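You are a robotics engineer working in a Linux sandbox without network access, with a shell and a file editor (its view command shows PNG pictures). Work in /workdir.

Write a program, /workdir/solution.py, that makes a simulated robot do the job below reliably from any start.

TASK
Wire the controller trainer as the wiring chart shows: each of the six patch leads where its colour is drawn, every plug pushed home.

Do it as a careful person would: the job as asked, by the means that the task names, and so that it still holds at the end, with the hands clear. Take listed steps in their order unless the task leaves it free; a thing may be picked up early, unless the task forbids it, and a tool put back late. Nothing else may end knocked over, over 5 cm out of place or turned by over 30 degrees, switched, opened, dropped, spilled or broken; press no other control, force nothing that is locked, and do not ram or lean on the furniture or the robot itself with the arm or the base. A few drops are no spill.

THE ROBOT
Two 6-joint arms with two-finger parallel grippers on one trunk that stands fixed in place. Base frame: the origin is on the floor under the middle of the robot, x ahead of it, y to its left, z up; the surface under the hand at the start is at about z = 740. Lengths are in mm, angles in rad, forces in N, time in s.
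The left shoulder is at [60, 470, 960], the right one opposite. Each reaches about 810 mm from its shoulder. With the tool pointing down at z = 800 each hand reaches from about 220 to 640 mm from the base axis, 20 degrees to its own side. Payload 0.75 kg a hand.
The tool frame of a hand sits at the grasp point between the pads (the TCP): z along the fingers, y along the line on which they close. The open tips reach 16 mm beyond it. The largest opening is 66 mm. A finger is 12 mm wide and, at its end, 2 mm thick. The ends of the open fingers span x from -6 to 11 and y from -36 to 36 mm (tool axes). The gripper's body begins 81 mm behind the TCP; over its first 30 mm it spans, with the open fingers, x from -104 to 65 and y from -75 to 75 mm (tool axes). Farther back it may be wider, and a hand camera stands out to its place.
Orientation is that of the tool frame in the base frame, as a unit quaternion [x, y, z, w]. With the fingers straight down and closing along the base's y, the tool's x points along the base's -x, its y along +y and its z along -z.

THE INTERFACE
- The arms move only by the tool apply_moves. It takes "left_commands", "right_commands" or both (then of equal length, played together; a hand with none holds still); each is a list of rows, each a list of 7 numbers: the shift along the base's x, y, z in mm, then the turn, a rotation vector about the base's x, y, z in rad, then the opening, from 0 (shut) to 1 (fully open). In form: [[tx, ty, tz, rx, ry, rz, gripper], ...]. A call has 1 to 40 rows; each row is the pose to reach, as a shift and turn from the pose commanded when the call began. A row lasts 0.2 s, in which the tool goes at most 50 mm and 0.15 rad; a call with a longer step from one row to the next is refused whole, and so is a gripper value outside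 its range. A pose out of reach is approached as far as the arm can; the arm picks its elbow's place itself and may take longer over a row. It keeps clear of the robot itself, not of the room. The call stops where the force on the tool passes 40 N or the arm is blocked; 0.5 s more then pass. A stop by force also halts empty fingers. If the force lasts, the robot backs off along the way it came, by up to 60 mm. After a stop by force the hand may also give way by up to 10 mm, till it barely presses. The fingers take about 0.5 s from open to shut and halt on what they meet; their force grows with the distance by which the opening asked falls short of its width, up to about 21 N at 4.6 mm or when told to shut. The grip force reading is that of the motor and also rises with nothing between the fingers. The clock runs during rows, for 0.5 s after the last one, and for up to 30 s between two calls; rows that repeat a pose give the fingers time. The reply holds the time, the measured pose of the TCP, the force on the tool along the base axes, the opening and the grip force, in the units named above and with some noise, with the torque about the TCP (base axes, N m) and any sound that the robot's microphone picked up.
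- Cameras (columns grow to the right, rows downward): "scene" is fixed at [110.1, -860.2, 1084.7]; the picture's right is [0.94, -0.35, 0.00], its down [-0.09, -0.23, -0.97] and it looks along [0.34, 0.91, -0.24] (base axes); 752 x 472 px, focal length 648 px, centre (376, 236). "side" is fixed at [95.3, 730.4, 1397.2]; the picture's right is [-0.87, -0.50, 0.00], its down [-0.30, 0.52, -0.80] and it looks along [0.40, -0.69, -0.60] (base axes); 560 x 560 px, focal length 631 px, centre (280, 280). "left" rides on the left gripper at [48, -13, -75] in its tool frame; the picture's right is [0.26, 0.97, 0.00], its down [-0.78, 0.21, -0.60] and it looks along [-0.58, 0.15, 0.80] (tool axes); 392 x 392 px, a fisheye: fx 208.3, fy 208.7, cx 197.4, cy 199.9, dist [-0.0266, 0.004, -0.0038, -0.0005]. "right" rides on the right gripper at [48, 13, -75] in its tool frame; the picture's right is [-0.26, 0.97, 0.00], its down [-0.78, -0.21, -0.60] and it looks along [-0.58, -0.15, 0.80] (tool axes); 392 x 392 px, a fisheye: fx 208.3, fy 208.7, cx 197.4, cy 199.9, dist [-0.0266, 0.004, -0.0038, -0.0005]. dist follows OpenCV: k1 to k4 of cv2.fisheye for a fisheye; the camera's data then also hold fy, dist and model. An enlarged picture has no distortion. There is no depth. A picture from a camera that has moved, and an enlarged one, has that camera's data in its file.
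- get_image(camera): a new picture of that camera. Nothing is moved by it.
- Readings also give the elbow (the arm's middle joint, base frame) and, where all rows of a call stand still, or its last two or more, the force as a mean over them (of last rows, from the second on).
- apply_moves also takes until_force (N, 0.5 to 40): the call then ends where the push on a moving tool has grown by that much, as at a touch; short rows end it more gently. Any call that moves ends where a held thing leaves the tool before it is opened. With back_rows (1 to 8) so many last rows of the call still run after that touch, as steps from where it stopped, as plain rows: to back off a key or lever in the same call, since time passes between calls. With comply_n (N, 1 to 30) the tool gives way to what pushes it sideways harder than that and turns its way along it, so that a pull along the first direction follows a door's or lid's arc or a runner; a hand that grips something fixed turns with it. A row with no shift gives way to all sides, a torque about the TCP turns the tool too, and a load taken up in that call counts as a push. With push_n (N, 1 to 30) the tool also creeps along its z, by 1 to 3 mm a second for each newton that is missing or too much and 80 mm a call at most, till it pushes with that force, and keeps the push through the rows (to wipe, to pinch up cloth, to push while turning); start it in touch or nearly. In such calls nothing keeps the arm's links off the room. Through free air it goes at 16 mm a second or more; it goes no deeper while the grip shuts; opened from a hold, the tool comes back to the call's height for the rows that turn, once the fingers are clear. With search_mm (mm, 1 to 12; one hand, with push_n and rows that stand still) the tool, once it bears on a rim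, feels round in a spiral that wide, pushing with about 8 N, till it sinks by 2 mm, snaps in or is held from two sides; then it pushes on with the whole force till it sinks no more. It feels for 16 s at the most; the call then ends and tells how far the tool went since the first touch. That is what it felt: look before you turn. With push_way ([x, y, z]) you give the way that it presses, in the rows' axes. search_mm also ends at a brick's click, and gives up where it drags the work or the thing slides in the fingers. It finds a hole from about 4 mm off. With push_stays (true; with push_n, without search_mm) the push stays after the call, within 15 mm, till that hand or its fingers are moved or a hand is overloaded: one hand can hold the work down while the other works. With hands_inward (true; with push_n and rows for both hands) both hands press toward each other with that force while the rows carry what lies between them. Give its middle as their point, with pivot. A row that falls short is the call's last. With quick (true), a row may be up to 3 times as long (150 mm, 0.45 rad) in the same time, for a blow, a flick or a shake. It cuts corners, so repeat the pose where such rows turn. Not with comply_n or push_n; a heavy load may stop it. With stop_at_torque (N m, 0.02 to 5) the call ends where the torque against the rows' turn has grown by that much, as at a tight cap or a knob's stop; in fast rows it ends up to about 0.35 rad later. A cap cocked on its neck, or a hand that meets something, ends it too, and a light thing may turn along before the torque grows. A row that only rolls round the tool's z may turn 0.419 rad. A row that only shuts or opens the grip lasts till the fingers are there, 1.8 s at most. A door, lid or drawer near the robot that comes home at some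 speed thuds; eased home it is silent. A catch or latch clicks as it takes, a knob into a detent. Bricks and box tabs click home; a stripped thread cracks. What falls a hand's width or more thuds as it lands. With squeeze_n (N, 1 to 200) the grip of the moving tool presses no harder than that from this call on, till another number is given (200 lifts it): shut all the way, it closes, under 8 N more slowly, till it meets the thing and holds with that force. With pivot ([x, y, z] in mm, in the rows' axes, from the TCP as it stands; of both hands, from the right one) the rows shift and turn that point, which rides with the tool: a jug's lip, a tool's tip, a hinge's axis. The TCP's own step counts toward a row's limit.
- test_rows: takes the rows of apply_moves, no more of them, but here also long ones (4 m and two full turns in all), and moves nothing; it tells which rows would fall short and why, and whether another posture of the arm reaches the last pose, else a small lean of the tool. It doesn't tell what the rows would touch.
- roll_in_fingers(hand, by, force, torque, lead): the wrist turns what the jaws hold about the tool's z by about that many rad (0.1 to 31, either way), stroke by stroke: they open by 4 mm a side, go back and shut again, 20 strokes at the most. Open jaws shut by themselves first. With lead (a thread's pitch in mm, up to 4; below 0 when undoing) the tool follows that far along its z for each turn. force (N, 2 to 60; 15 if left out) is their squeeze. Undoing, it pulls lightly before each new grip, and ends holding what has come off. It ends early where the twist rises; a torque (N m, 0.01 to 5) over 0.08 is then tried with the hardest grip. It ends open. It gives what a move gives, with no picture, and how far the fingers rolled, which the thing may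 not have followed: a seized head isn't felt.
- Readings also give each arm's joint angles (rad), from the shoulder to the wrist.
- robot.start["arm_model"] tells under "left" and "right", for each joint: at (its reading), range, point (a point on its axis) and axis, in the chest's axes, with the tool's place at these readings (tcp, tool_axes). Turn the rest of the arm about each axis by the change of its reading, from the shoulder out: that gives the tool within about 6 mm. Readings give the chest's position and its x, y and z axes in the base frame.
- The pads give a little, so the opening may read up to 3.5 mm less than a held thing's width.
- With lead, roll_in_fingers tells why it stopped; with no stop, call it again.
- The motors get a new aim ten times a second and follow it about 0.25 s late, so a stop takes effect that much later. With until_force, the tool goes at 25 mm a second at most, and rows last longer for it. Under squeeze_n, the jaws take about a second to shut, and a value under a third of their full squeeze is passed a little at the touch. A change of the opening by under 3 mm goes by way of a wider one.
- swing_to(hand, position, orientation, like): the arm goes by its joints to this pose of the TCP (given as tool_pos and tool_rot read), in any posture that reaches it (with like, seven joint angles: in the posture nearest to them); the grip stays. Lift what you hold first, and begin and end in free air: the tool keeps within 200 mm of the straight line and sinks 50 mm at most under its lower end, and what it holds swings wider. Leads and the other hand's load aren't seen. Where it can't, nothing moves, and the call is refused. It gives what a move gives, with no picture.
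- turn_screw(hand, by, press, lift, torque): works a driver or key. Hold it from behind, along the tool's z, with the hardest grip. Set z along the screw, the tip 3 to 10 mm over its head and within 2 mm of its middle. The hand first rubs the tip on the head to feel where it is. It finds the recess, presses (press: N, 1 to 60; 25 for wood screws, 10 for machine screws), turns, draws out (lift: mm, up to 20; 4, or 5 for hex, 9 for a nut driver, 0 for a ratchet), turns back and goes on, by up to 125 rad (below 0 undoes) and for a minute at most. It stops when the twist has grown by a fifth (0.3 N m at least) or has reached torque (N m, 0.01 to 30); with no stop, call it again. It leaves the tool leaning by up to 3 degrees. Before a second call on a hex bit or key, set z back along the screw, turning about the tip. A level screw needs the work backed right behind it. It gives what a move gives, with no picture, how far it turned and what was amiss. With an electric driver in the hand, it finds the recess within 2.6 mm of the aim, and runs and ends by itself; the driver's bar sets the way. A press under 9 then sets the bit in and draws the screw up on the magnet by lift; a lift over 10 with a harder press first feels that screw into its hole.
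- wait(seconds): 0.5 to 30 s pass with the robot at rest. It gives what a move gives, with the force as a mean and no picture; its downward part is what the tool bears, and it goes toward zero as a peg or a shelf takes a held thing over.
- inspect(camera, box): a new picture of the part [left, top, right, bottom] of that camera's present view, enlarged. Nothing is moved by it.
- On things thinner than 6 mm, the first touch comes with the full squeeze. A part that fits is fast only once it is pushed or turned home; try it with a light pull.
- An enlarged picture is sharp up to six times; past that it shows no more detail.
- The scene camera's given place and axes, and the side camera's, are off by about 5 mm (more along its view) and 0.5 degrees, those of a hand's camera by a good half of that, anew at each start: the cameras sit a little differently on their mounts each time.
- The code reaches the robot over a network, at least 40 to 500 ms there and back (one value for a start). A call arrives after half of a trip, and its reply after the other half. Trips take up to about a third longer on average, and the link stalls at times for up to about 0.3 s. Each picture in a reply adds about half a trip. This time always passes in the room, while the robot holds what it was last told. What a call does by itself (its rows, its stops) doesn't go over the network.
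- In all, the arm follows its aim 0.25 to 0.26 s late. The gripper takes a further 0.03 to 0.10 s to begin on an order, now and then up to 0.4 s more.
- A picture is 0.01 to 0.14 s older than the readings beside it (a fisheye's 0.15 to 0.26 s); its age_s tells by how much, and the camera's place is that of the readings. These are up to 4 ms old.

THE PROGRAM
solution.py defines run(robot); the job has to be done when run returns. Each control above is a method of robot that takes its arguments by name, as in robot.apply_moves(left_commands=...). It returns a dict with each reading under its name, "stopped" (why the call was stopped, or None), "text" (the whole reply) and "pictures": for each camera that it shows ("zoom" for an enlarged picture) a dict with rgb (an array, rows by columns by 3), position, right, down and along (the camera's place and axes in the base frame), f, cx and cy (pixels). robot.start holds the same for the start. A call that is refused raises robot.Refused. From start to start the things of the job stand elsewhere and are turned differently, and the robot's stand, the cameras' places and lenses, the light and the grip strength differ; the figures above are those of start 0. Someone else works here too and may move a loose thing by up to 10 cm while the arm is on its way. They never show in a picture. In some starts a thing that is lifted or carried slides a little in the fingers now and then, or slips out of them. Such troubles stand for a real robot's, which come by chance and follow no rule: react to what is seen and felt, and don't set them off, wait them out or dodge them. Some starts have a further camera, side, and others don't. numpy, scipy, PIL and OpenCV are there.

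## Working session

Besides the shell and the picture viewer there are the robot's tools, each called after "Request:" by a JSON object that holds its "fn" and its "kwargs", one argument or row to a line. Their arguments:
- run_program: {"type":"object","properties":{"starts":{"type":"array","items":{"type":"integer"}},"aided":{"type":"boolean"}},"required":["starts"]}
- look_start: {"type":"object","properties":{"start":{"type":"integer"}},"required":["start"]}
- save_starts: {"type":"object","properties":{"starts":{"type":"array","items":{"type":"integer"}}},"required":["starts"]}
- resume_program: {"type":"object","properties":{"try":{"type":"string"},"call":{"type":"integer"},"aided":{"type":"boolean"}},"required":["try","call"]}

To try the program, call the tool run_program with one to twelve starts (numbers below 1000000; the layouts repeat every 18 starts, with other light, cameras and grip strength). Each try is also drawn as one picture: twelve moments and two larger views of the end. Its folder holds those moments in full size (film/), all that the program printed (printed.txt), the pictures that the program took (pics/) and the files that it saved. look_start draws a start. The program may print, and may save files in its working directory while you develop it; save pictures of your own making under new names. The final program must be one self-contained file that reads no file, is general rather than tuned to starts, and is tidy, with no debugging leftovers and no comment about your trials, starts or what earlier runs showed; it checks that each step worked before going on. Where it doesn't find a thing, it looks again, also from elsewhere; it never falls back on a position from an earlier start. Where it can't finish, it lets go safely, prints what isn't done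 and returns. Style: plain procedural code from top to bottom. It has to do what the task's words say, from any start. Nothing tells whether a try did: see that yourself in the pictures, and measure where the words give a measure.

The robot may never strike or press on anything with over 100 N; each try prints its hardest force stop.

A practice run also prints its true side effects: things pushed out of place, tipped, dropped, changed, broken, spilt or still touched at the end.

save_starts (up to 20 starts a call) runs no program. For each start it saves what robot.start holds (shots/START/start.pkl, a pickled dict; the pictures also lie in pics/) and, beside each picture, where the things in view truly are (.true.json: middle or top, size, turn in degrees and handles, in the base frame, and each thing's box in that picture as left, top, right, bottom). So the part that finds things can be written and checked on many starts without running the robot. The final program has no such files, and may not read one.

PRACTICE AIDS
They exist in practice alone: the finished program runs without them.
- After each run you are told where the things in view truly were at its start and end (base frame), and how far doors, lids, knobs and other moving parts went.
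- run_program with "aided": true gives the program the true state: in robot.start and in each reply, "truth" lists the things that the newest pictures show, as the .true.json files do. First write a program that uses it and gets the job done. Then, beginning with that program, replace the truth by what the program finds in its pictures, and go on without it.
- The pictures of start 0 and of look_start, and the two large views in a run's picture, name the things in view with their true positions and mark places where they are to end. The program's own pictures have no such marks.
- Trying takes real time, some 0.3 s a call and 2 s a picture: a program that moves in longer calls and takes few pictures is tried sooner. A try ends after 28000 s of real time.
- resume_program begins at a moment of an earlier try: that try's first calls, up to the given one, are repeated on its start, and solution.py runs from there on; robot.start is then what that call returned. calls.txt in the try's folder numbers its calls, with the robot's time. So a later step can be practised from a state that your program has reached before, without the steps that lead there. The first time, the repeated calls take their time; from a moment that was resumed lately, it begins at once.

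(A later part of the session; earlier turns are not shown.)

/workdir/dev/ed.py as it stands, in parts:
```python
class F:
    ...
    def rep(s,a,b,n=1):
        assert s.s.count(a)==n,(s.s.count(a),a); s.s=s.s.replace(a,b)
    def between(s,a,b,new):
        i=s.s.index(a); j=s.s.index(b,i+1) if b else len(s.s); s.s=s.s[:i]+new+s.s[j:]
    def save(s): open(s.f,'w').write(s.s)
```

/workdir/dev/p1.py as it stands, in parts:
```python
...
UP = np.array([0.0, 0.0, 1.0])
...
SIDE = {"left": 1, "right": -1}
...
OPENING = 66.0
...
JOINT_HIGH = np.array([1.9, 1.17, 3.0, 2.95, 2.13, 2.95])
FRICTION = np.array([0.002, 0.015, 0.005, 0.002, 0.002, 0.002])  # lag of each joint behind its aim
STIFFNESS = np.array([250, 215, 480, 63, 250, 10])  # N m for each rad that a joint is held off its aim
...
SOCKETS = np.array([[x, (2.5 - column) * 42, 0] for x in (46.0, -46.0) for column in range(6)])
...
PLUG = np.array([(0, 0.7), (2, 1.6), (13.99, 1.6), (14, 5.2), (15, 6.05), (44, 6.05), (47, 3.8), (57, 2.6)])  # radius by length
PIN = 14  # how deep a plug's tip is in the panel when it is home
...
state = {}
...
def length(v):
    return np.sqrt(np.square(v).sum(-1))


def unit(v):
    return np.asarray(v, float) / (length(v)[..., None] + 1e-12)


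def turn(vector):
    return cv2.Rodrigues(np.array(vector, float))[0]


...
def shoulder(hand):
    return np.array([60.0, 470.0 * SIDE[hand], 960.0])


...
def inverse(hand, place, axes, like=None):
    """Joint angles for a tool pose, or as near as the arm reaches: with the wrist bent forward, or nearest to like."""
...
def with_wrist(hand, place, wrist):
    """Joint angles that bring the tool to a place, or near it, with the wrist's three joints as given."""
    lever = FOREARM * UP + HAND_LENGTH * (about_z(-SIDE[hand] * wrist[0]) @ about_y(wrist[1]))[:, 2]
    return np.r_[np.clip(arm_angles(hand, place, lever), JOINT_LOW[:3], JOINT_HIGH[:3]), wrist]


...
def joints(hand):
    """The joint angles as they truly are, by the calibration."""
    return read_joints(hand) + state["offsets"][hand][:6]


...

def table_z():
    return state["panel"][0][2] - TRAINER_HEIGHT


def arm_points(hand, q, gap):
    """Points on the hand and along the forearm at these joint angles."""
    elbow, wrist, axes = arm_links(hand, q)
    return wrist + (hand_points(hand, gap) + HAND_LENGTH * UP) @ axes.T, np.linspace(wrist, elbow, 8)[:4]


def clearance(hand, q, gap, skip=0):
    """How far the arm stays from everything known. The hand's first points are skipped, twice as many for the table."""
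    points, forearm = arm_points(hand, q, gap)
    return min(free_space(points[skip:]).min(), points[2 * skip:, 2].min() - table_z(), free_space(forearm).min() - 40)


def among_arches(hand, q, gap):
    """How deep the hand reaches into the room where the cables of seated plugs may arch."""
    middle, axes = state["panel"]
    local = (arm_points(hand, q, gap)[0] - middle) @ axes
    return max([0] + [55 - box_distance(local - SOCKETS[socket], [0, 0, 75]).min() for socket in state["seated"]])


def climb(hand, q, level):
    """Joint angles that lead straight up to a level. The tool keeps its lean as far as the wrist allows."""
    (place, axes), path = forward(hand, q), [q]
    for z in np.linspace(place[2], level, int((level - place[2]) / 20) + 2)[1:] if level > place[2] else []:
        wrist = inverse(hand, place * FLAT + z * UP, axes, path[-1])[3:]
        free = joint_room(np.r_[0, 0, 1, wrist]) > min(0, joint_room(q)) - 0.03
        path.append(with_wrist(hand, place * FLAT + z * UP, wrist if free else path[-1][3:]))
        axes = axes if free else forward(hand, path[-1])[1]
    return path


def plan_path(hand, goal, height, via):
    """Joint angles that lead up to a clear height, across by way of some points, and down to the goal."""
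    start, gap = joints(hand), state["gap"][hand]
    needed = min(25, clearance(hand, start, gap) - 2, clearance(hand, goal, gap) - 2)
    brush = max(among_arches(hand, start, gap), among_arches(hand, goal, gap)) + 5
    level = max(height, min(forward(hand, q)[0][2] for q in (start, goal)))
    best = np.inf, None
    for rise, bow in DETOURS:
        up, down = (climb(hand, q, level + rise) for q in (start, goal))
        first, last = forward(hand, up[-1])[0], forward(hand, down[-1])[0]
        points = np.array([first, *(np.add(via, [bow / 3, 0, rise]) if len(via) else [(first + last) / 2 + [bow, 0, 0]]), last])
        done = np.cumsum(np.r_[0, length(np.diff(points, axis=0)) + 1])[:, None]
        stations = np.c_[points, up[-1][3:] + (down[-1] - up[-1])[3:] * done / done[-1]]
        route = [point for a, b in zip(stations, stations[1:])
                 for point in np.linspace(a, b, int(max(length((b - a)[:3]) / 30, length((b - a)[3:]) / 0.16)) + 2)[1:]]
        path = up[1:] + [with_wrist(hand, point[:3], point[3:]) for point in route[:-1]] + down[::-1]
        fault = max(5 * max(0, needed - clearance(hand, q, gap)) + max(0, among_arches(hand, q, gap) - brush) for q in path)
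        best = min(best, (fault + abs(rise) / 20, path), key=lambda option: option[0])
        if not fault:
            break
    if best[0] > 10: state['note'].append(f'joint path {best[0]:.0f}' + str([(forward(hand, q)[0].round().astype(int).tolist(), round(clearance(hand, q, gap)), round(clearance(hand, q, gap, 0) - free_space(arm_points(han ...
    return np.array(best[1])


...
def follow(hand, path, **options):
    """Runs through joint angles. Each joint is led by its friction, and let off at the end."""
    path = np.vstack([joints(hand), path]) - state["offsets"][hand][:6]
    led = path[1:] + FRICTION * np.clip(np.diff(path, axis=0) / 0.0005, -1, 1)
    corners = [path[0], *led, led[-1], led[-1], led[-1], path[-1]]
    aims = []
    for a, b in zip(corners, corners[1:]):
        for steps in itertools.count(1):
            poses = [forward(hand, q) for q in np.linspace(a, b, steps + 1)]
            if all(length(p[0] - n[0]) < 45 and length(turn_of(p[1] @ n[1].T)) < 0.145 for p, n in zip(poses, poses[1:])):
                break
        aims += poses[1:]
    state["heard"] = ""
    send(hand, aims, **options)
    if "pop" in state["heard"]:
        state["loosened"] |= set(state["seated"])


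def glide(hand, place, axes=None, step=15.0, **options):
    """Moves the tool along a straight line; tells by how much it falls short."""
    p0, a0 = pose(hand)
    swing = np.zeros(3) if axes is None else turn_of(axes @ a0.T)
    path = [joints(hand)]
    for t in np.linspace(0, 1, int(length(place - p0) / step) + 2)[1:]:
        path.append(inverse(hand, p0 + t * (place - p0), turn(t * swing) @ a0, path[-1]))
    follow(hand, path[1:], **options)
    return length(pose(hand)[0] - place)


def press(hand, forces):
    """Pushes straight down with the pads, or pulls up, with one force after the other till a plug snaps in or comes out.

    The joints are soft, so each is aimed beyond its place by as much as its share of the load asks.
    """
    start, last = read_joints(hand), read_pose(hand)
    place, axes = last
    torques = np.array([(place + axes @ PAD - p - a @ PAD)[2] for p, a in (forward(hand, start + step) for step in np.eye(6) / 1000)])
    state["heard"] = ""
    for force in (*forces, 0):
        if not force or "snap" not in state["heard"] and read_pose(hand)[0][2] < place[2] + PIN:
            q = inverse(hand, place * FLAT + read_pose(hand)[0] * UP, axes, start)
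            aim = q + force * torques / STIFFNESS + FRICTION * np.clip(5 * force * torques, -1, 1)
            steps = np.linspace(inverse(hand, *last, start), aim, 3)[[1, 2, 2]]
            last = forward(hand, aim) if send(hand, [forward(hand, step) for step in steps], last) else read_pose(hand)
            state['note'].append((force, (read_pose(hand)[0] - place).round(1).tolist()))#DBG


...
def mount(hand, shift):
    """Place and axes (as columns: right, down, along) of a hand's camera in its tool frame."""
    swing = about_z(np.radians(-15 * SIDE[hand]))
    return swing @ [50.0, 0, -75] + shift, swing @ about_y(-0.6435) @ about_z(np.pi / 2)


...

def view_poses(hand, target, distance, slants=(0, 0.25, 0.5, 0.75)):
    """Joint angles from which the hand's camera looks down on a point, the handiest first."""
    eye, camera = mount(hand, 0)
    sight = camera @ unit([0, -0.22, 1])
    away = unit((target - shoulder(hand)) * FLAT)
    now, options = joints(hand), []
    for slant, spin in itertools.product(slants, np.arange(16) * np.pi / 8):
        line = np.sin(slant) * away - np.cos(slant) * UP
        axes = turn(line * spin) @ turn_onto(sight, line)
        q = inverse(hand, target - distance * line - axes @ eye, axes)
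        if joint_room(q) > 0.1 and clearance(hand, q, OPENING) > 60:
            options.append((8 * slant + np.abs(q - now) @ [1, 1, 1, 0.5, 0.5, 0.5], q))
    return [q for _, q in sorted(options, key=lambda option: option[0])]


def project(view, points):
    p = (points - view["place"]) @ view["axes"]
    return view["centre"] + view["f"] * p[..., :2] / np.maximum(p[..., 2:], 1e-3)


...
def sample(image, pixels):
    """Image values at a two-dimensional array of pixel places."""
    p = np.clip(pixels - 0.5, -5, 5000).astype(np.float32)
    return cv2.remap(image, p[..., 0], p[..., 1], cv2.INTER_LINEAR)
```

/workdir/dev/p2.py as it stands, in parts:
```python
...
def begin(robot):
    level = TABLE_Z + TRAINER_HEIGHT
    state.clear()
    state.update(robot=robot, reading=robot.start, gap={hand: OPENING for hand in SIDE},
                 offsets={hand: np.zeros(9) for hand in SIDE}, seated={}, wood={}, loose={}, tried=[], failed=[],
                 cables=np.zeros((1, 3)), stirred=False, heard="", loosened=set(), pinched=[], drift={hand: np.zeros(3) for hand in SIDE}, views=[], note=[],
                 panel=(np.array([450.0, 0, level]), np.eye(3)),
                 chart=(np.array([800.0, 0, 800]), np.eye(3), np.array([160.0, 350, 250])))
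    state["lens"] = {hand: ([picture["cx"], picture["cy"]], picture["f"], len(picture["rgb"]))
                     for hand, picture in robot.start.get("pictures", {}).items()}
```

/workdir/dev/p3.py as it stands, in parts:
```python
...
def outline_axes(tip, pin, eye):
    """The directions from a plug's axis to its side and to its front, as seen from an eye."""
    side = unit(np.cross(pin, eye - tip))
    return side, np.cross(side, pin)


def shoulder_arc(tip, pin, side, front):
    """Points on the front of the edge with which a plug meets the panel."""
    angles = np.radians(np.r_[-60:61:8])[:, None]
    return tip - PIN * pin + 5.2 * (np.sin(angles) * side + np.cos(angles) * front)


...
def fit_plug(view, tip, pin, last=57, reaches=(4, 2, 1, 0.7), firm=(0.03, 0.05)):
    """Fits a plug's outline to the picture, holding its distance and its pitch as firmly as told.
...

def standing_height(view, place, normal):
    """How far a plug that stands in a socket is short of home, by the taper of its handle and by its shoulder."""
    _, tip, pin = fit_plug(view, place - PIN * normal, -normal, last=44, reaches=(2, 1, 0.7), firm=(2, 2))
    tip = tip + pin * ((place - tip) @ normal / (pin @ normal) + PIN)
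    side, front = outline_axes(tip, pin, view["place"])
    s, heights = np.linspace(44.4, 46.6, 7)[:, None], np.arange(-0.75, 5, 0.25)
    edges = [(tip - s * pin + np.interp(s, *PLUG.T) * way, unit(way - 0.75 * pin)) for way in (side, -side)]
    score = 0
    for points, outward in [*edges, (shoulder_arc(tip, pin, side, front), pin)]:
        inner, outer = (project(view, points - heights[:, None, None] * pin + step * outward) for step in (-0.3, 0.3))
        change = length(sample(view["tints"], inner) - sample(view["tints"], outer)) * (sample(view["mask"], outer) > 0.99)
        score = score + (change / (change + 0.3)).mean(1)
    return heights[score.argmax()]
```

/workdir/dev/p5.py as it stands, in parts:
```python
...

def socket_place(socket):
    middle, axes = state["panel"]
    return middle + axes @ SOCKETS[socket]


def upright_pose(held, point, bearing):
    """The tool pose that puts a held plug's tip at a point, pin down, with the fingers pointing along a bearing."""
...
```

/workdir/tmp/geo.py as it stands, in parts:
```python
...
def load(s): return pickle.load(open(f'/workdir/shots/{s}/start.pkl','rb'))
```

```bash
cd /workdir/dev; cat > f1.py <<'E'
import sys,pickle,glob
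from p1 import *
np.set_printoptions(precision=1,suppress=True,linewidth=220)
def rp(r,h): return np.array(r[h+'_tool_pos']),Rotation.from_quat(r[h+'_tool_rot']).as_matrix()
def trace(d,h):
    st,log=pickle.load(open(d+'/calls.pkl','rb')); cmd=rp(st,h); prev=st; out=[]
    for i,(name,kw,r) in enumerate(log):
        if h+'_commands' in kw:
            rows=np.array(kw[h+'_commands']); like=np.delete(r[h+'_joint angles'],2)
            P=[(cmd[0]+w[:3],turn(w[3:6])@cmd[1]) for w in rows[-2:]]; cmd=P[-1]
            if r['stopped']: cmd=rp(r,h)
            else: out.append(dict(i=i+1,n=len(rows),rows=rows,cmd=cmd,read=rp(r,h),q=inverse(h,*rp(r,h),like),q0=inverse(h,*rp(prev,h),np.delete(prev[h+'_joint angles'],2)),led=inverse(h,*P[0],like),aim=inverse(h,*P[-1],like),w=r[h+'_gripper_width'],F=r[h+'_ft_force']))
        if h+'_tool_pos' in r: prev=r
    return out
if __name__=='__main__':
    T=trace(f'/workdir/runs/023_start{sys.argv[1]}',sys.argv[2])
    for t in T:
        if int(sys.argv[3])<=t['i']<=int(sys.argv[4]): print(t['i'],t['n'],'e',t['cmd'][0]-t['read'][0],'dq',1000*(t['q']-t['q0']),'led-q',1000*(t['led']-t['q']))
E
python f1.py 37 right 1 60; python f1.py 37 right 180 256
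```

```text
2 28 e [-2.  -1.8  4.6] dq [  83.6  225.5 -628.5   65.2    7.3 1930.9] led-q [ -6.4 -32.1  69.6  29.2 -63.  -18.1]
4 40 e [-2.1 -0.8 11.9] dq [  258.5  -352.8   905.2  -774.7  -658.6 -3046.6] led-q [ 10.  -21.6   1.8 -41.7   6.  128.2]
5 24 e [0.6 0.7 3.4] dq [   -7.7  -120.6   365.6  -465.4  -416.8 -1452.8] led-q [ -10.1  -24.5   29.4 -163.3  -39.8  161. ]
7 40 e [-0.4 -0.5 -7.8] dq [-361.9  153.5   -0.3 2567.3  234.4 1339.1] led-q [  3.3  14.3 -17.8 -75.3   2.  -22.2]
8 17 e [0.4 1.4 1.1] dq [ 35.3  43.9 175.5 856.6  35.9 303.9] led-q [-9.9 26.2 -3.4 -9.  38.5 -6. ]
10 40 e [-0.   1.1 -1.7] dq [  271.1   556.5 -1593.1 -2460.6   941.6 -1843.3] led-q [ -15.4  -64.9  131.4   45.8 -105.8   61.8]
11 8 e [-0.3 -0.4  6.7] dq [  79.6  123.  -204.3 -246.8  100.3 -213.8] led-q [   4.9  -84.6  170.5   -9.6 -114.1   47.2]
13 23 e [1.4 2.1 7.7] dq [ -99.7 -523.  1095.1  250.2 -733.7 1927.7] led-q [  7.6 -28.4   7.4 -32.5 -11.5  37.1]
15 24 e [1.1 0.9 6.6] dq [-264.8 -180.5  240.   947.  -188.4 1256.6] led-q [ -9.8 -19.6  -2.9  25.5  12.3 -27.6]
17 19 e [0.8 1.4 4.4] dq [  53.2  331.8 -569.4 -391.3  528.  -734.6] led-q [  6.   13.6 -19.3 -12.4  10.8   2.6]
19 22 e [-0.5 -0.9 -5. ] dq [-729.9 -874.4  783.4 -377.3  196.3 -162.6] led-q [  6.  -13.7  21.1 -17.1 -13.6   9.7]
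47 14 e [ 2.2  1.2 -2.1] dq [ 422.   485.9 -239.6  409.8 -118.7  947.2] led-q [ -2.   25.8 -10.9  10.5  -4.4 -10.7]
49 10 e [ 2.2 -0.5  0.9] dq [-159.2  111.1 -165.9   -6.6 -216.4  598.2] led-q [-13.7  15.3  -2.2  29.   -8.9 -29.1]
51 10 e [0.9 0.4 3. ] dq [-369.6  -64.9  100.2   48.9  115.1 -367. ] led-q [ -8.3 -15.9   0.1  18.3   9.5 -24. ]
53 10 e [ 0.5 -0.3 -3.5] dq [  -4.2 -331.1  397.4  -32.3   93.2 -388.3] led-q [ -3.9  -1.4   5.2   3.3   1.4 -22.6]
181 7 e [2.7 2.5 0.6] dq [-20.3  50.1 -13.4 -83.4 -31.3  58. ] led-q [ -0.7  12.8  12.6 -77.8 -29.3  82.2]
183 8 e [4.6 2.6 1.2] dq [-29.   50.4 -38.8   4.1 -18.9 -15.7] led-q [ -3.3  13.6   9.8 -82.1 -32.8  78. ]
184 5 e [3.9 2.3 1.1] dq [-4.6  0.4 -3.4 -4.  -8.  -5.9] led-q [ -1.4  14.1  10.2 -86.3 -27.6  81.9]
185 7 e [ 2.9  1.6 -2.2] dq [  2.8  17.1  -4.4 -22.9  -1.4  29. ] led-q [  2.   20.3  11.  -87.6 -29.4  88.6]
186 2 e [ 2.7  1.7 -2.2] dq [ 0.4  0.6  0.1 -4.2  1.   6.3] led-q [ -0.3   4.8  15.9 -81.1 -28.6  80. ]
187 8 e [4.  1.9 5.3] dq [   0.4 -115.4    8.1  121.    65.7 -156.5] led-q [ -0.7 -28.   13.5 -60.5 -27.4  60.8]
189 30 e [1.7 2.  6.5] dq [ -86.1   45.7 -281.8 2102.7  -53.4 -213.5] led-q [ 10.   -0.2   6.4   6.4 -32.9 -11.9]
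190 7 e [0.8 2.5 6.4] dq [  -5.7   42.4   35.1  155.2  -10.3 -202.2] led-q [  6.8  -0.5  15.3  23.1 -28.9 -25.3]
193 7 e [2.9 1.8 4.7] dq [   6.9   32.2   28.4   93.3   -7.  -107.2] led-q [  8.4   4.3   9.3  19.4 -30.  -20.5]
196 7 e [4.6 2.5 6.7] dq [ -1.8  40.1  -9.4  24.2   0.4 -41.9] led-q [  5.5   2.2  -1.6  28.7 -35.2 -27.2]
198 5 e [2.2 2.8 5.4] dq [ -0.2   3.5  -0.3  22.4 -12.5 -23.3] led-q [ 10.2   3.3  10.8  28.6 -28.9 -26.7]
199 5 e [2.  2.7 6.1] dq [-0.2  6.1 -2.5  1.8  3.   1.4] led-q [  5.1   2.8  -1.3  15.6 -20.1 -17.4]
200 5 e [2.8 2.1 5.8] dq [  0.4  -0.6  -5.1 -19.8   8.7  17.1] led-q [  5.  -27.    1.8  27.6 -24.6 -30.2]
201 6 e [2.2 2.2 4.2] dq [ -1.6  15.   -0.1  29.6   1.5 -37.1] led-q [  8.    4.3   1.3  25.3 -30.1 -25.1]
202 3 e [ -3.9  -2.7 -16. ] dq [ 0.1  5.9  3.   1.6 -5.3 -7.3] led-q [  7.8  17.5  14.    9.5 -26.9 -15.9]
203 3 e [2.6 3.4 4.7] dq [  0.4   0.9   2.3  10.2  -1.6 -11.1] led-q [  7.4  -6.7  -0.6  24.1 -22.1 -20.1]
204 3 e [ -7.9  -5.8 -29.3] dq [-2.1  6.9 -2.3  3.5  4.3 -6.6] led-q [  9.5  36.1  17.8   0.4 -31.8 -14.3]
205 3 e [-10.2  -7.8 -37. ] dq [ -0.5   5.1   1.1   6.6   0.3 -10.6] led-q [ 10.   47.9  19.1  -4.5 -33.4 -12.9]
206 3 e [2.8 4.  4.9] dq [ 0.5  1.3 -2.  -1.8  0.7  5.9] led-q [  9.6  -7.7   0.8  30.8 -27.8 -27.1]
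207 2 e [2.5 3.4 4.3] dq [ 0.9 -0.4  0.5  7.9 -2.  -5.9] led-q [  8.6  -7.3   0.3  22.8 -25.8 -21.3]
209 2 e [2.6 3.3 4.3] dq [ 0.3 -0.   0.1  0.2 -0.2 -0.1] led-q [  8.4  -7.3   0.2  22.6 -25.6 -21.2]
210 3 e [10.8 10.9 39.7] dq [ 0.8 -0.2 -2.  -4.4 -1.2  8.4] led-q [  7.6 -54.3 -12.8  45.8 -19.2 -29.1]
211 3 e [11.  10.7 42.1] dq [-0.1  0.2 -1.2  8.8  1.9 -3.8] led-q [  7.7 -59.4 -12.7  38.4 -20.6 -24.2]
212 3 e [11.4 11.1 45.8] dq [-0.5 -0.1 -2.5 -4.4  2.4  7.4] led-q [  8.3 -66.2 -11.1  41.7 -22.5 -27.6]
213 3 e [11.7 11.4 49. ] dq [ 0.1 -0.8 -2.  -3.6  0.1  4.5] led-q [  8.2 -71.2 -10.1  45.6 -22.1 -29.8]
214 3 e [12.1 11.2 51.8] dq [ 0.8 -1.1 -1.8  0.1  0.5  8.5] led-q [  7.4 -76.2  -9.3  45.6 -22.1 -35.6]
215 3 e [12.3 11.  54.8] dq [ 1.2 -2.3 -1.3 -1.8 -2.3  8.1] led-q [  6.2 -81.   -8.8  46.  -19.3 -39.3]
216 3 e [ 5.7  3.9 24.5] dq [  1.1 -48.9  -8.5  27.6   4.1 -13.6] led-q [  5.1 -39.7  -1.   16.6 -22.9 -20.7]
217 3 e [ 3.8  2.4 19.9] dq [  -1.3   -1.8   15.3 -123.6    3.8  110.9] led-q [  6.3 -40.7   9.7   7.6 -27.6  -9.2]
218 11 e [ 1.2  1.6 12.9] dq [  -6.8 -101.3  -29.1 -163.8   33.1  196.7] led-q [  7.  -44.6   9.5  11.3 -33.8 -12.4]
221 7 e [ 1.7  1.1 13. ] dq [ -26.6  -39.    92.5  116.5   -0.8 -149.1] led-q [  5.1 -44.7  15.8  12.3 -27.5 -12.1]
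222 8 e [2.  1.8 5.5] dq [ -2.1  31.4  12.3  57.9  -5.1 -78.1] led-q [  5.    1.3  13.2  23.5 -28.3 -23.9]
225 8 e [3.4 2.  4.7] dq [  5.6  55.1  16.1  89.2  -5.3 -89.7] led-q [  7.6   5.9   6.1  20.8 -25.6 -23.7]
228 8 e [3.1 2.2 4.4] dq [ -3.3  38.4  -8.   34.5   4.3 -65.3] led-q [  4.9   5.6  -2.8  22.7 -24.5 -22.8]
230 6 e [2.9 2.4 5.2] dq [  0.3  13.5  -2.2  11.1  -1.  -13.7] led-q [  9.8   3.2  -0.2  24.5 -29.7 -22.9]
232 8 e [3.1 3.1 6.4] dq [ 27.6  31.1 -64.8 -30.8 -22.4  64.3] led-q [ 10.4   2.4  -1.4  24.5 -30.8 -26. ]
234 7 e [2.7 3.  6.7] dq [ 17.9  24.4 -50.9 -14.2 -10.8  28.3] led-q [ 11.5   0.4   0.3  20.5 -34.5 -18.5]
236 6 e [3.4 1.4 9.7] dq [ -4.8 -12.2  27.3  12.1  -1.2 -14.6] led-q [  3.2 -36.3  12.8  19.5 -24.7 -21. ]
238 6 e [ 4.   3.1 13.7] dq [-14.  -14.4  26.6  -4.1  11.8  -6.1] led-q [  4.9 -40.8  10.2  25.5 -24.5 -28.3]
240 5 e [ 4.4  3.7 15.2] dq [ 1.  -3.5 -0.7  3.8  1.  -6.7] led-q [  9.5 -42.   -1.4  27.7 -27.7 -29.4]
241 5 e [ 3.9  3.4 13.9] dq [  0.8  -3.8   1.4   8.9  -2.3 -10.8] led-q [  9.3 -40.2   8.2  23.5 -28.2 -22.8]
242 7 e [2.3 2.3 4.4] dq [ -0.5   3.4  -1.3  24.3   1.  -30.1] led-q [  7.8   4.6   0.   25.9 -25.8 -25.2]
243 3 e [ -3.   -2.1 -14.6] dq [ 0.1  7.5  4.3  1.7 -3.9 -1.9] led-q [  7.7  16.4  10.9   9.5 -26.5 -21. ]
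244 3 e [2.9 3.5 3.4] dq [ -1.1   0.7  -0.5  10.2   4.1 -13.6] led-q [  8.8  -4.5  -1.4  28.  -26.3 -27.4]
247 6 e [ 3.6  3.7 10.9] dq [  1.1  -1.2  -1.2 -15.3  -2.8  18.5] led-q [  7.7 -33.6   6.3  21.5 -25.3 -19.8]
248 5 e [ 2.8  3.2 12.7] dq [  0.1  -6.1  -0.3 -14.4   4.   29.3] led-q [ 10.1 -40.3   9.9  12.5 -23.9 -11.5]
250 6 e [2.4 2.9 6.6] dq [ 0.6 -0.5  0.9  6.4 -2.1 -8.1] led-q [  7.5   2.1  -0.4  27.9 -22.7 -28.9]
251 3 e [ -3.4  -2.5 -16.9] dq [-1.4  5.2  1.3 -4.8  4.  -4. ] led-q [  8.9  18.5  14.8  16.9 -31.6 -23.1]
252 3 e [3.3 3.7 5.8] dq [ 0.2 -0.6  0.1  5.7 -0.1 -6.6] led-q [  8.7  -9.    1.4  34.2 -27.2 -27.7]
255 6 e [ 3.6  3.8 12.8] dq [ 0.7 -1.  -0.2 -6.4 -2.  17.5] led-q [  8.1 -38.3   7.7  18.6 -26.  -18.7]
256 5 e [ 4.   3.8 15.2] dq [-0.3 -3.5 -1.  -9.9  2.   8.7] led-q [  7.2 -43.1   9.6  21.6 -26.9 -17.8]
```

```bash
cd /workdir/dev; cat > f2.py <<'E'
from f1 import *
ALL=[]
for d in sorted(glob.glob('/workdir/runs/023_start*')):
    for h in SIDE:
        T=trace(d,h); S=[[] for _ in range(6)]
        ok=lambda t:5<=t['n']<=12 and length(t['led']-t['aim'])>1e-4 and length(np.array(t['F']))<5
        for a,b in zip(T,T[1:]):
            if not(ok(a) and ok(b)): continue
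            sa,sb=np.sign(a['led']-a['aim']),np.sign(b['led']-b['aim'])
            for j in range(6):
                if sa[j]*sb[j]<0 and sa[j]*(a['q']-a['q0'])[j]>.004 and sb[j]*(b['q']-b['q0'])[j]>.004 and length(a['read'][0]-b['read'][0])<70:
                    f=500*sb[j]*((b['led']-b['q'])-(a['led']-a['q']))[j]; S[j].append(f)
                    if j==1: ALL.append((d[-2:],h,f,length((b['read'][0]-shoulder(h))*FLAT),sb[j],b['read'][0][2]))
        print(d[-2:],h.ljust(5),' | '.join(f"{len(s):2d} "+('%5.1f %5.1f %5.1f'%tuple(np.percentile(s,[25,50,75])) if s else ' '*17) for s in S))
pickle.dump(ALL,open('/workdir/tmp/f2.pkl','wb'))
import collections
G=collections.defaultdict(list)
for a in ALL: G[a[:2]].append(a[2])
X=np.array([(a[3],a[2]/np.median(G[a[:2]]),a[4],a[5]) for a in ALL])
for lo in range(250,700,60):
    k=(X[:,0]>=lo)&(X[:,0]<lo+60)
    if k.sum()>3: print(lo,k.sum(),np.percentile(100*X[k,1],[25,50,75]))
E
python f2.py
```

```text
36 left  11   2.6   3.3   4.1 |  7  16.6  17.8  18.5 | 24   3.4   4.6   5.6 | 34  -0.0   1.0   2.5 | 21   0.2   1.0   2.9 | 47  -0.9   0.9   2.7
36 right  5   1.5   1.7   1.9 |  2  16.6  18.6  20.5 | 10   4.6   5.7   7.2 | 14  -0.1   1.3   1.9 | 10  -0.3   1.5   2.0 | 20  -1.8   0.1   1.2
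37 left   1   0.3   0.3   0.3 |  0                   |  3   5.1   6.4   7.4 |  1   0.9   0.9   0.9 |  0                   |  4  -4.5  -1.3   0.8
37 right 14   1.6   2.1   3.0 |  7  18.8  19.4  19.9 | 25   2.6   4.1   5.5 | 55  -1.4   0.1   2.2 | 24  -0.1   0.9   2.2 | 71  -1.4   1.0   2.7
39 left   5   0.3   1.2   1.4 |  7  19.3  20.9  21.8 | 20   2.5   4.2   5.2 | 40  -1.0   0.3   2.2 | 19  -0.1   0.4   1.2 | 43  -1.0   1.6   4.1
39 right  4   2.4   3.0   3.2 |  3  21.1  23.2  23.3 | 12   4.3   5.0   6.3 | 39  -1.3  -0.1   1.5 | 23   0.1   1.8   2.7 | 40  -2.9  -0.5   1.5
41 left   1   4.5   4.5   4.5 |  0                   |  4   4.3   5.1   5.4 |  8  -3.8  -1.0   2.8 |  5   1.2   2.2   2.8 | 13  -2.5   0.2   1.3
41 right  3  -0.1   0.3   5.1 |  1  66.8  66.8  66.8 | 13   3.8   8.5  18.9 | 12  -0.4   2.3   4.0 | 13   1.5   5.7   6.9 | 15  -3.8  -0.5   3.3
42 left   3   2.1   2.5   3.2 |  3  18.2  19.9  20.6 |  9   2.2   4.1   4.9 | 17  -3.8  -0.1   0.6 | 12   0.4   1.4   2.9 | 19  -3.1  -0.2   2.1
42 right  1   5.6   5.6   5.6 |  0                   | 13   3.6   4.1   4.7 |  4   1.5   3.1   5.2 |  5   1.7   2.8   3.6 |  6   2.2   3.7   6.4
43 left   6   1.0   1.3   2.3 |  4  18.4  19.3  20.0 | 14   2.5   4.0   6.5 | 12   0.1   0.6   1.8 | 14   1.5   2.6   3.9 | 21  -1.6  -0.1   1.5
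43 right  6   1.0   1.7   2.6 |  6  20.5  20.7  20.9 | 14   3.8   5.7   7.3 | 32   0.2   1.5   5.2 | 17   0.1   1.1   1.4 | 25  -0.4   2.0   5.7
44 left   5   1.0   2.5   2.8 |  2  17.5  18.2  18.9 | 11   5.2   6.4   7.2 | 28   0.4   1.3   2.8 |  8  -0.1   0.9   2.0 | 29  -0.4   1.8   3.3
44 right  7   1.3   1.4   2.4 |  7  15.4  16.1  18.9 | 17   3.0   4.5   7.2 | 14  -0.8   1.0   1.7 | 17   0.3   1.4   2.3 | 20  -0.3   1.2   1.8
47 left   2   1.9   2.0   2.0 |  0                   | 10   2.8   4.8   5.8 | 15  -0.3   1.1   2.2 |  8   2.5   3.3   4.3 | 12   1.0   1.8   3.9
47 right 10   1.0   2.1   2.6 |  4  19.6  20.3  20.8 | 26   2.1   2.8   4.6 | 29  -1.1   1.0   2.5 | 19   0.2   1.8   3.3 | 33  -1.0   1.1   3.1
49 left   3   0.9   1.8   2.5 |  2  20.7  21.1  21.6 | 23   2.5   3.4   5.0 | 43  -0.6   0.3   1.9 | 22  -0.0   1.3   2.3 | 45  -0.8   1.1   2.4
49 right  7   0.7   1.8   2.8 |  8  18.8  19.6  20.7 | 18   2.6   4.1   8.0 | 40  -2.1   0.3   1.6 | 19  -0.9   1.2   1.6 | 36  -1.4   0.4   2.0
50 left   6   0.6   1.1   1.4 |  1  16.2  16.2  16.2 | 14   3.1   4.1   5.4 | 23  -0.2   2.0   4.9 | 17  -0.4   1.0   2.1 | 24  -0.7   2.6   4.5
50 right 10   1.4   2.4   4.2 |  7  18.8  19.8  20.3 | 16   3.7   4.5   5.6 | 15  -2.0   1.1   2.5 | 19  -0.8   1.0   3.2 | 18  -2.1   0.5   2.0
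51 left   6   1.3   1.7   2.4 |  3  22.9  22.9  22.9 |  7   5.6   8.2   9.1 | 16  -1.8   0.6   2.9 |  9   1.1   1.7   4.1 | 15  -1.0   0.9   4.7
51 right  2   1.7   1.7   1.8 |  3  16.3  21.3  21.6 | 14   2.3   4.8   5.9 | 14  -0.2   0.7   2.5 |  9   0.2   1.0   1.7 | 12  -0.9   0.8   2.8
52 left   8   1.9   2.3   3.5 |  4  13.6  14.0  15.2 | 14   0.0   4.7   6.4 | 13   0.2   1.3   2.5 | 11  -3.5   1.4   2.9 | 13  -0.6   1.7   3.0
52 right  6   1.4   1.7   2.5 | 33  22.1  22.6  23.6 | 23   4.2   5.6   6.7 | 38   2.6   5.1   7.0 | 34   1.1   2.9   4.4 | 37   2.2   4.7   7.6
370 13 [ 92.3 100.  101.4]
430 16 [ 94.7 100.6 104.3]
490 18 [ 98.4 101.1 109.7]
550 53 [ 97.3  99.7 103.8]
610 12 [ 99.7 100.6 105.6]
```

```bash
cd /workdir/dev; cat ed.py; cat > e26.py <<'E'
from ed import F
f=F('p1.py')
f.rep('''FRICTION = np.array([0.002, 0.015, 0.005, 0.002, 0.002, 0.002])  # lag of each joint behind its aim''','''FRICTION = np.array([0.002, 0.019, 0.005, 0.002, 0.002, 0.002])  # usual lag of each joint behind its aim''')
f.rep('''def table_z():''','''def socket_place(socket):
    middle, axes = state["panel"]
    return middle + axes @ SOCKETS[socket]


def table_z():''')
f.rep('''def climb(hand, q, level):''','''def under_domes(hand, q, gap):
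    """How deep the hand reaches into the room where the cable of a wired lead may stand up as a loop."""
    points, seated = arm_points(hand, q, gap)[0], state["seated"]
    return max([0] + [155 - length(points - (socket_place(a) + socket_place(b)) / 2 - 45 * UP).min()
                      for a, b in itertools.combinations(seated, 2) if seated[a] == seated[b]])


def climb(hand, q, level):''')
f.rep('''        path = up[1:] + [with_wrist(hand, point[:3], point[3:]) for point in route[:-1]] + down[::-1]
        fault = max(5 * max(0, needed - clearance(hand, q, gap)) + max(0, among_arches(hand, q, gap) - brush) for q in path)
''','''        across = [with_wrist(hand, point[:3], point[3:]) for point in route[:-1]]
        path = up[1:] + across + down[::-1]
        fault = max(5 * max(0, needed - clearance(hand, q, gap)) + max(0, among_arches(hand, q, gap) - brush) for q in path)
        if gap:
            depths = [under_domes(hand, q, gap) for q in (up[-1], down[-1], *across)]
            fault += max(0, max(depths) - max(depths[:2]) - 10)
''')
f.rep('''    led = path[1:] + FRICTION * np.clip(''','''    led = path[1:] + state["friction"][hand] * np.clip(''')
f.rep('''            aim = q + force * torques / STIFFNESS + FRICTION * np.clip(''','''            aim = q + force * torques / STIFFNESS + state["friction"][hand] * np.clip(''')
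f.rep('''def glide(hand, place''','''def feel_friction(hand):
    """Rocks the shoulder in free air. After each reversal it falls short by twice the friction not yet allowed for."""
    lost = []
    for way in (-1, 1, -1, 1, -1, 1):
        goal = joints(hand) + [0, 0.03 * way, 0, 0, 0, 0]
        follow(hand, [goal])
        lost.append(way * (goal - joints(hand))[1])
    state["friction"][hand][1] += np.clip(np.mean(lost[2:]) / 2, -0.009, 0.009)
    log('friction', hand, 1000 * np.array(lost), 1000 * state["friction"][hand])


def glide(hand, place''')
f.rep('''def view_poses(hand, target, distance, slants=(0, 0.25, 0.5, 0.75)):
    """Joint angles from which the hand's camera looks down on a point, the handiest first."""
    eye, camera = mount(hand, 0)
    sight = camera @ unit([0, -0.22, 1])''','''def view_poses(hand, target, distance, slants=(0, 0.25, 0.5, 0.75), high=0.22):
    """Joint angles from which the hand's camera looks down on a point, so high in its picture; the handiest first."""
    eye, camera = mount(hand, 0)
    sight = camera @ unit([0, -high, 1])''')
f.rep('''clearance(hand, q, OPENING) > 60:''','''clearance(hand, q, OPENING) > 60 and under_domes(hand, q, OPENING) < 5:''')
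f.save()

f=F('p2.py')
f.rep('''cables=np.zeros((1, 3)), stirred=False,''','''friction={hand: FRICTION.copy() for hand in SIDE}, restarted=[],
                 cables=np.zeros((1, 3)), stirred=False,''')
f.save()

f=F('p3.py')
f.between('def standing_height','    return heights[score.argmax()]','''def standing_height(view, place, normal):
    """How much of the outline of a plug in a socket fits, and how far its taper and its shoulder are short of home."""
    share, tip, pin = fit_plug(view, place - PIN * normal, -normal, last=44, reaches=(2, 1, 0.7), firm=(0.15, 0.3))
    side, front = outline_axes(tip, pin, view["place"])
    across = np.cross(side, place - view["place"])
    tip = tip + pin * ((place - tip) @ across / (pin @ across) + PIN)
    s, heights = np.linspace(44.4, 46.6, 7)[:, None], np.arange(-0.5, 5, 0.25)
    edges = [(1, tip - s * pin + np.interp(s, *PLUG.T) * way, unit(way - 0.75 * pin)) for way in (side, -side)]
    score = 0
    for weight, points, outward in [*edges, (0.7, shoulder_arc(tip, pin, side, front), pin)]:
        inner, outer = (project(view, points - heights[:, None, None] * pin + step * outward) for step in (-0.3, 0.3))
        change = length(sample(view["tints"], inner) - sample(view["tints"], outer)) * (sample(view["mask"], outer) > 0.99)
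        score = score + weight * (change / (change + 0.3)).mean(1)
''')
f.rep('    return heights[score.argmax()]','    return share, heights[score.argmax()]')
f.save()
E
python e26.py; tail -18 p3.py
```

```text
class F:
    def __init__(s,f): s.f=f; s.s=open(f).read()
    def rep(s,a,b,n=1):
        assert s.s.count(a)==n,(s.s.count(a),a); s.s=s.s.replace(a,b)
    def between(s,a,b,new):
        i=s.s.index(a); j=s.s.index(b,i+1) if b else len(s.s); s.s=s.s[:i]+new+s.s[j:]
    def save(s): open(s.f,'w').write(s.s)
    sides = fits[:-19].sum() / max(seen[:-19].sum(), 0.5 * len(seen[:-19]))
    return (0.6 * sides + 0.4 * fits[-19:].mean(), *moved(x))


def standing_height(view, place, normal):
    """How much of the outline of a plug in a socket fits, and how far its taper and its shoulder are short of home."""
    share, tip, pin = fit_plug(view, place - PIN * normal, -normal, last=44, reaches=(2, 1, 0.7), firm=(0.15, 0.3))
    side, front = outline_axes(tip, pin, view["place"])
    across = np.cross(side, place - view["place"])
    tip = tip + pin * ((place - tip) @ across / (pin @ across) + PIN)
    s, heights = np.linspace(44.4, 46.6, 7)[:, None], np.arange(-0.5, 5, 0.25)
    edges = [(1, tip - s * pin + np.interp(s, *PLUG.T) * way, unit(way - 0.75 * pin)) for way in (side, -side)]
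    score = 0
    for weight, points, outward in [*edges, (0.7, shoulder_arc(tip, pin, side, front), pin)]:
        inner, outer = (project(view, points - heights[:, None, None] * pin + step * outward) for step in (-0.3, 0.3))
        change = length(sample(view["tints"], inner) - sample(view["tints"], outer)) * (sample(view["mask"], outer) > 0.99)
        score = score + weight * (change / (change + 0.3)).mean(1)
    return share, heights[score.argmax()]
```

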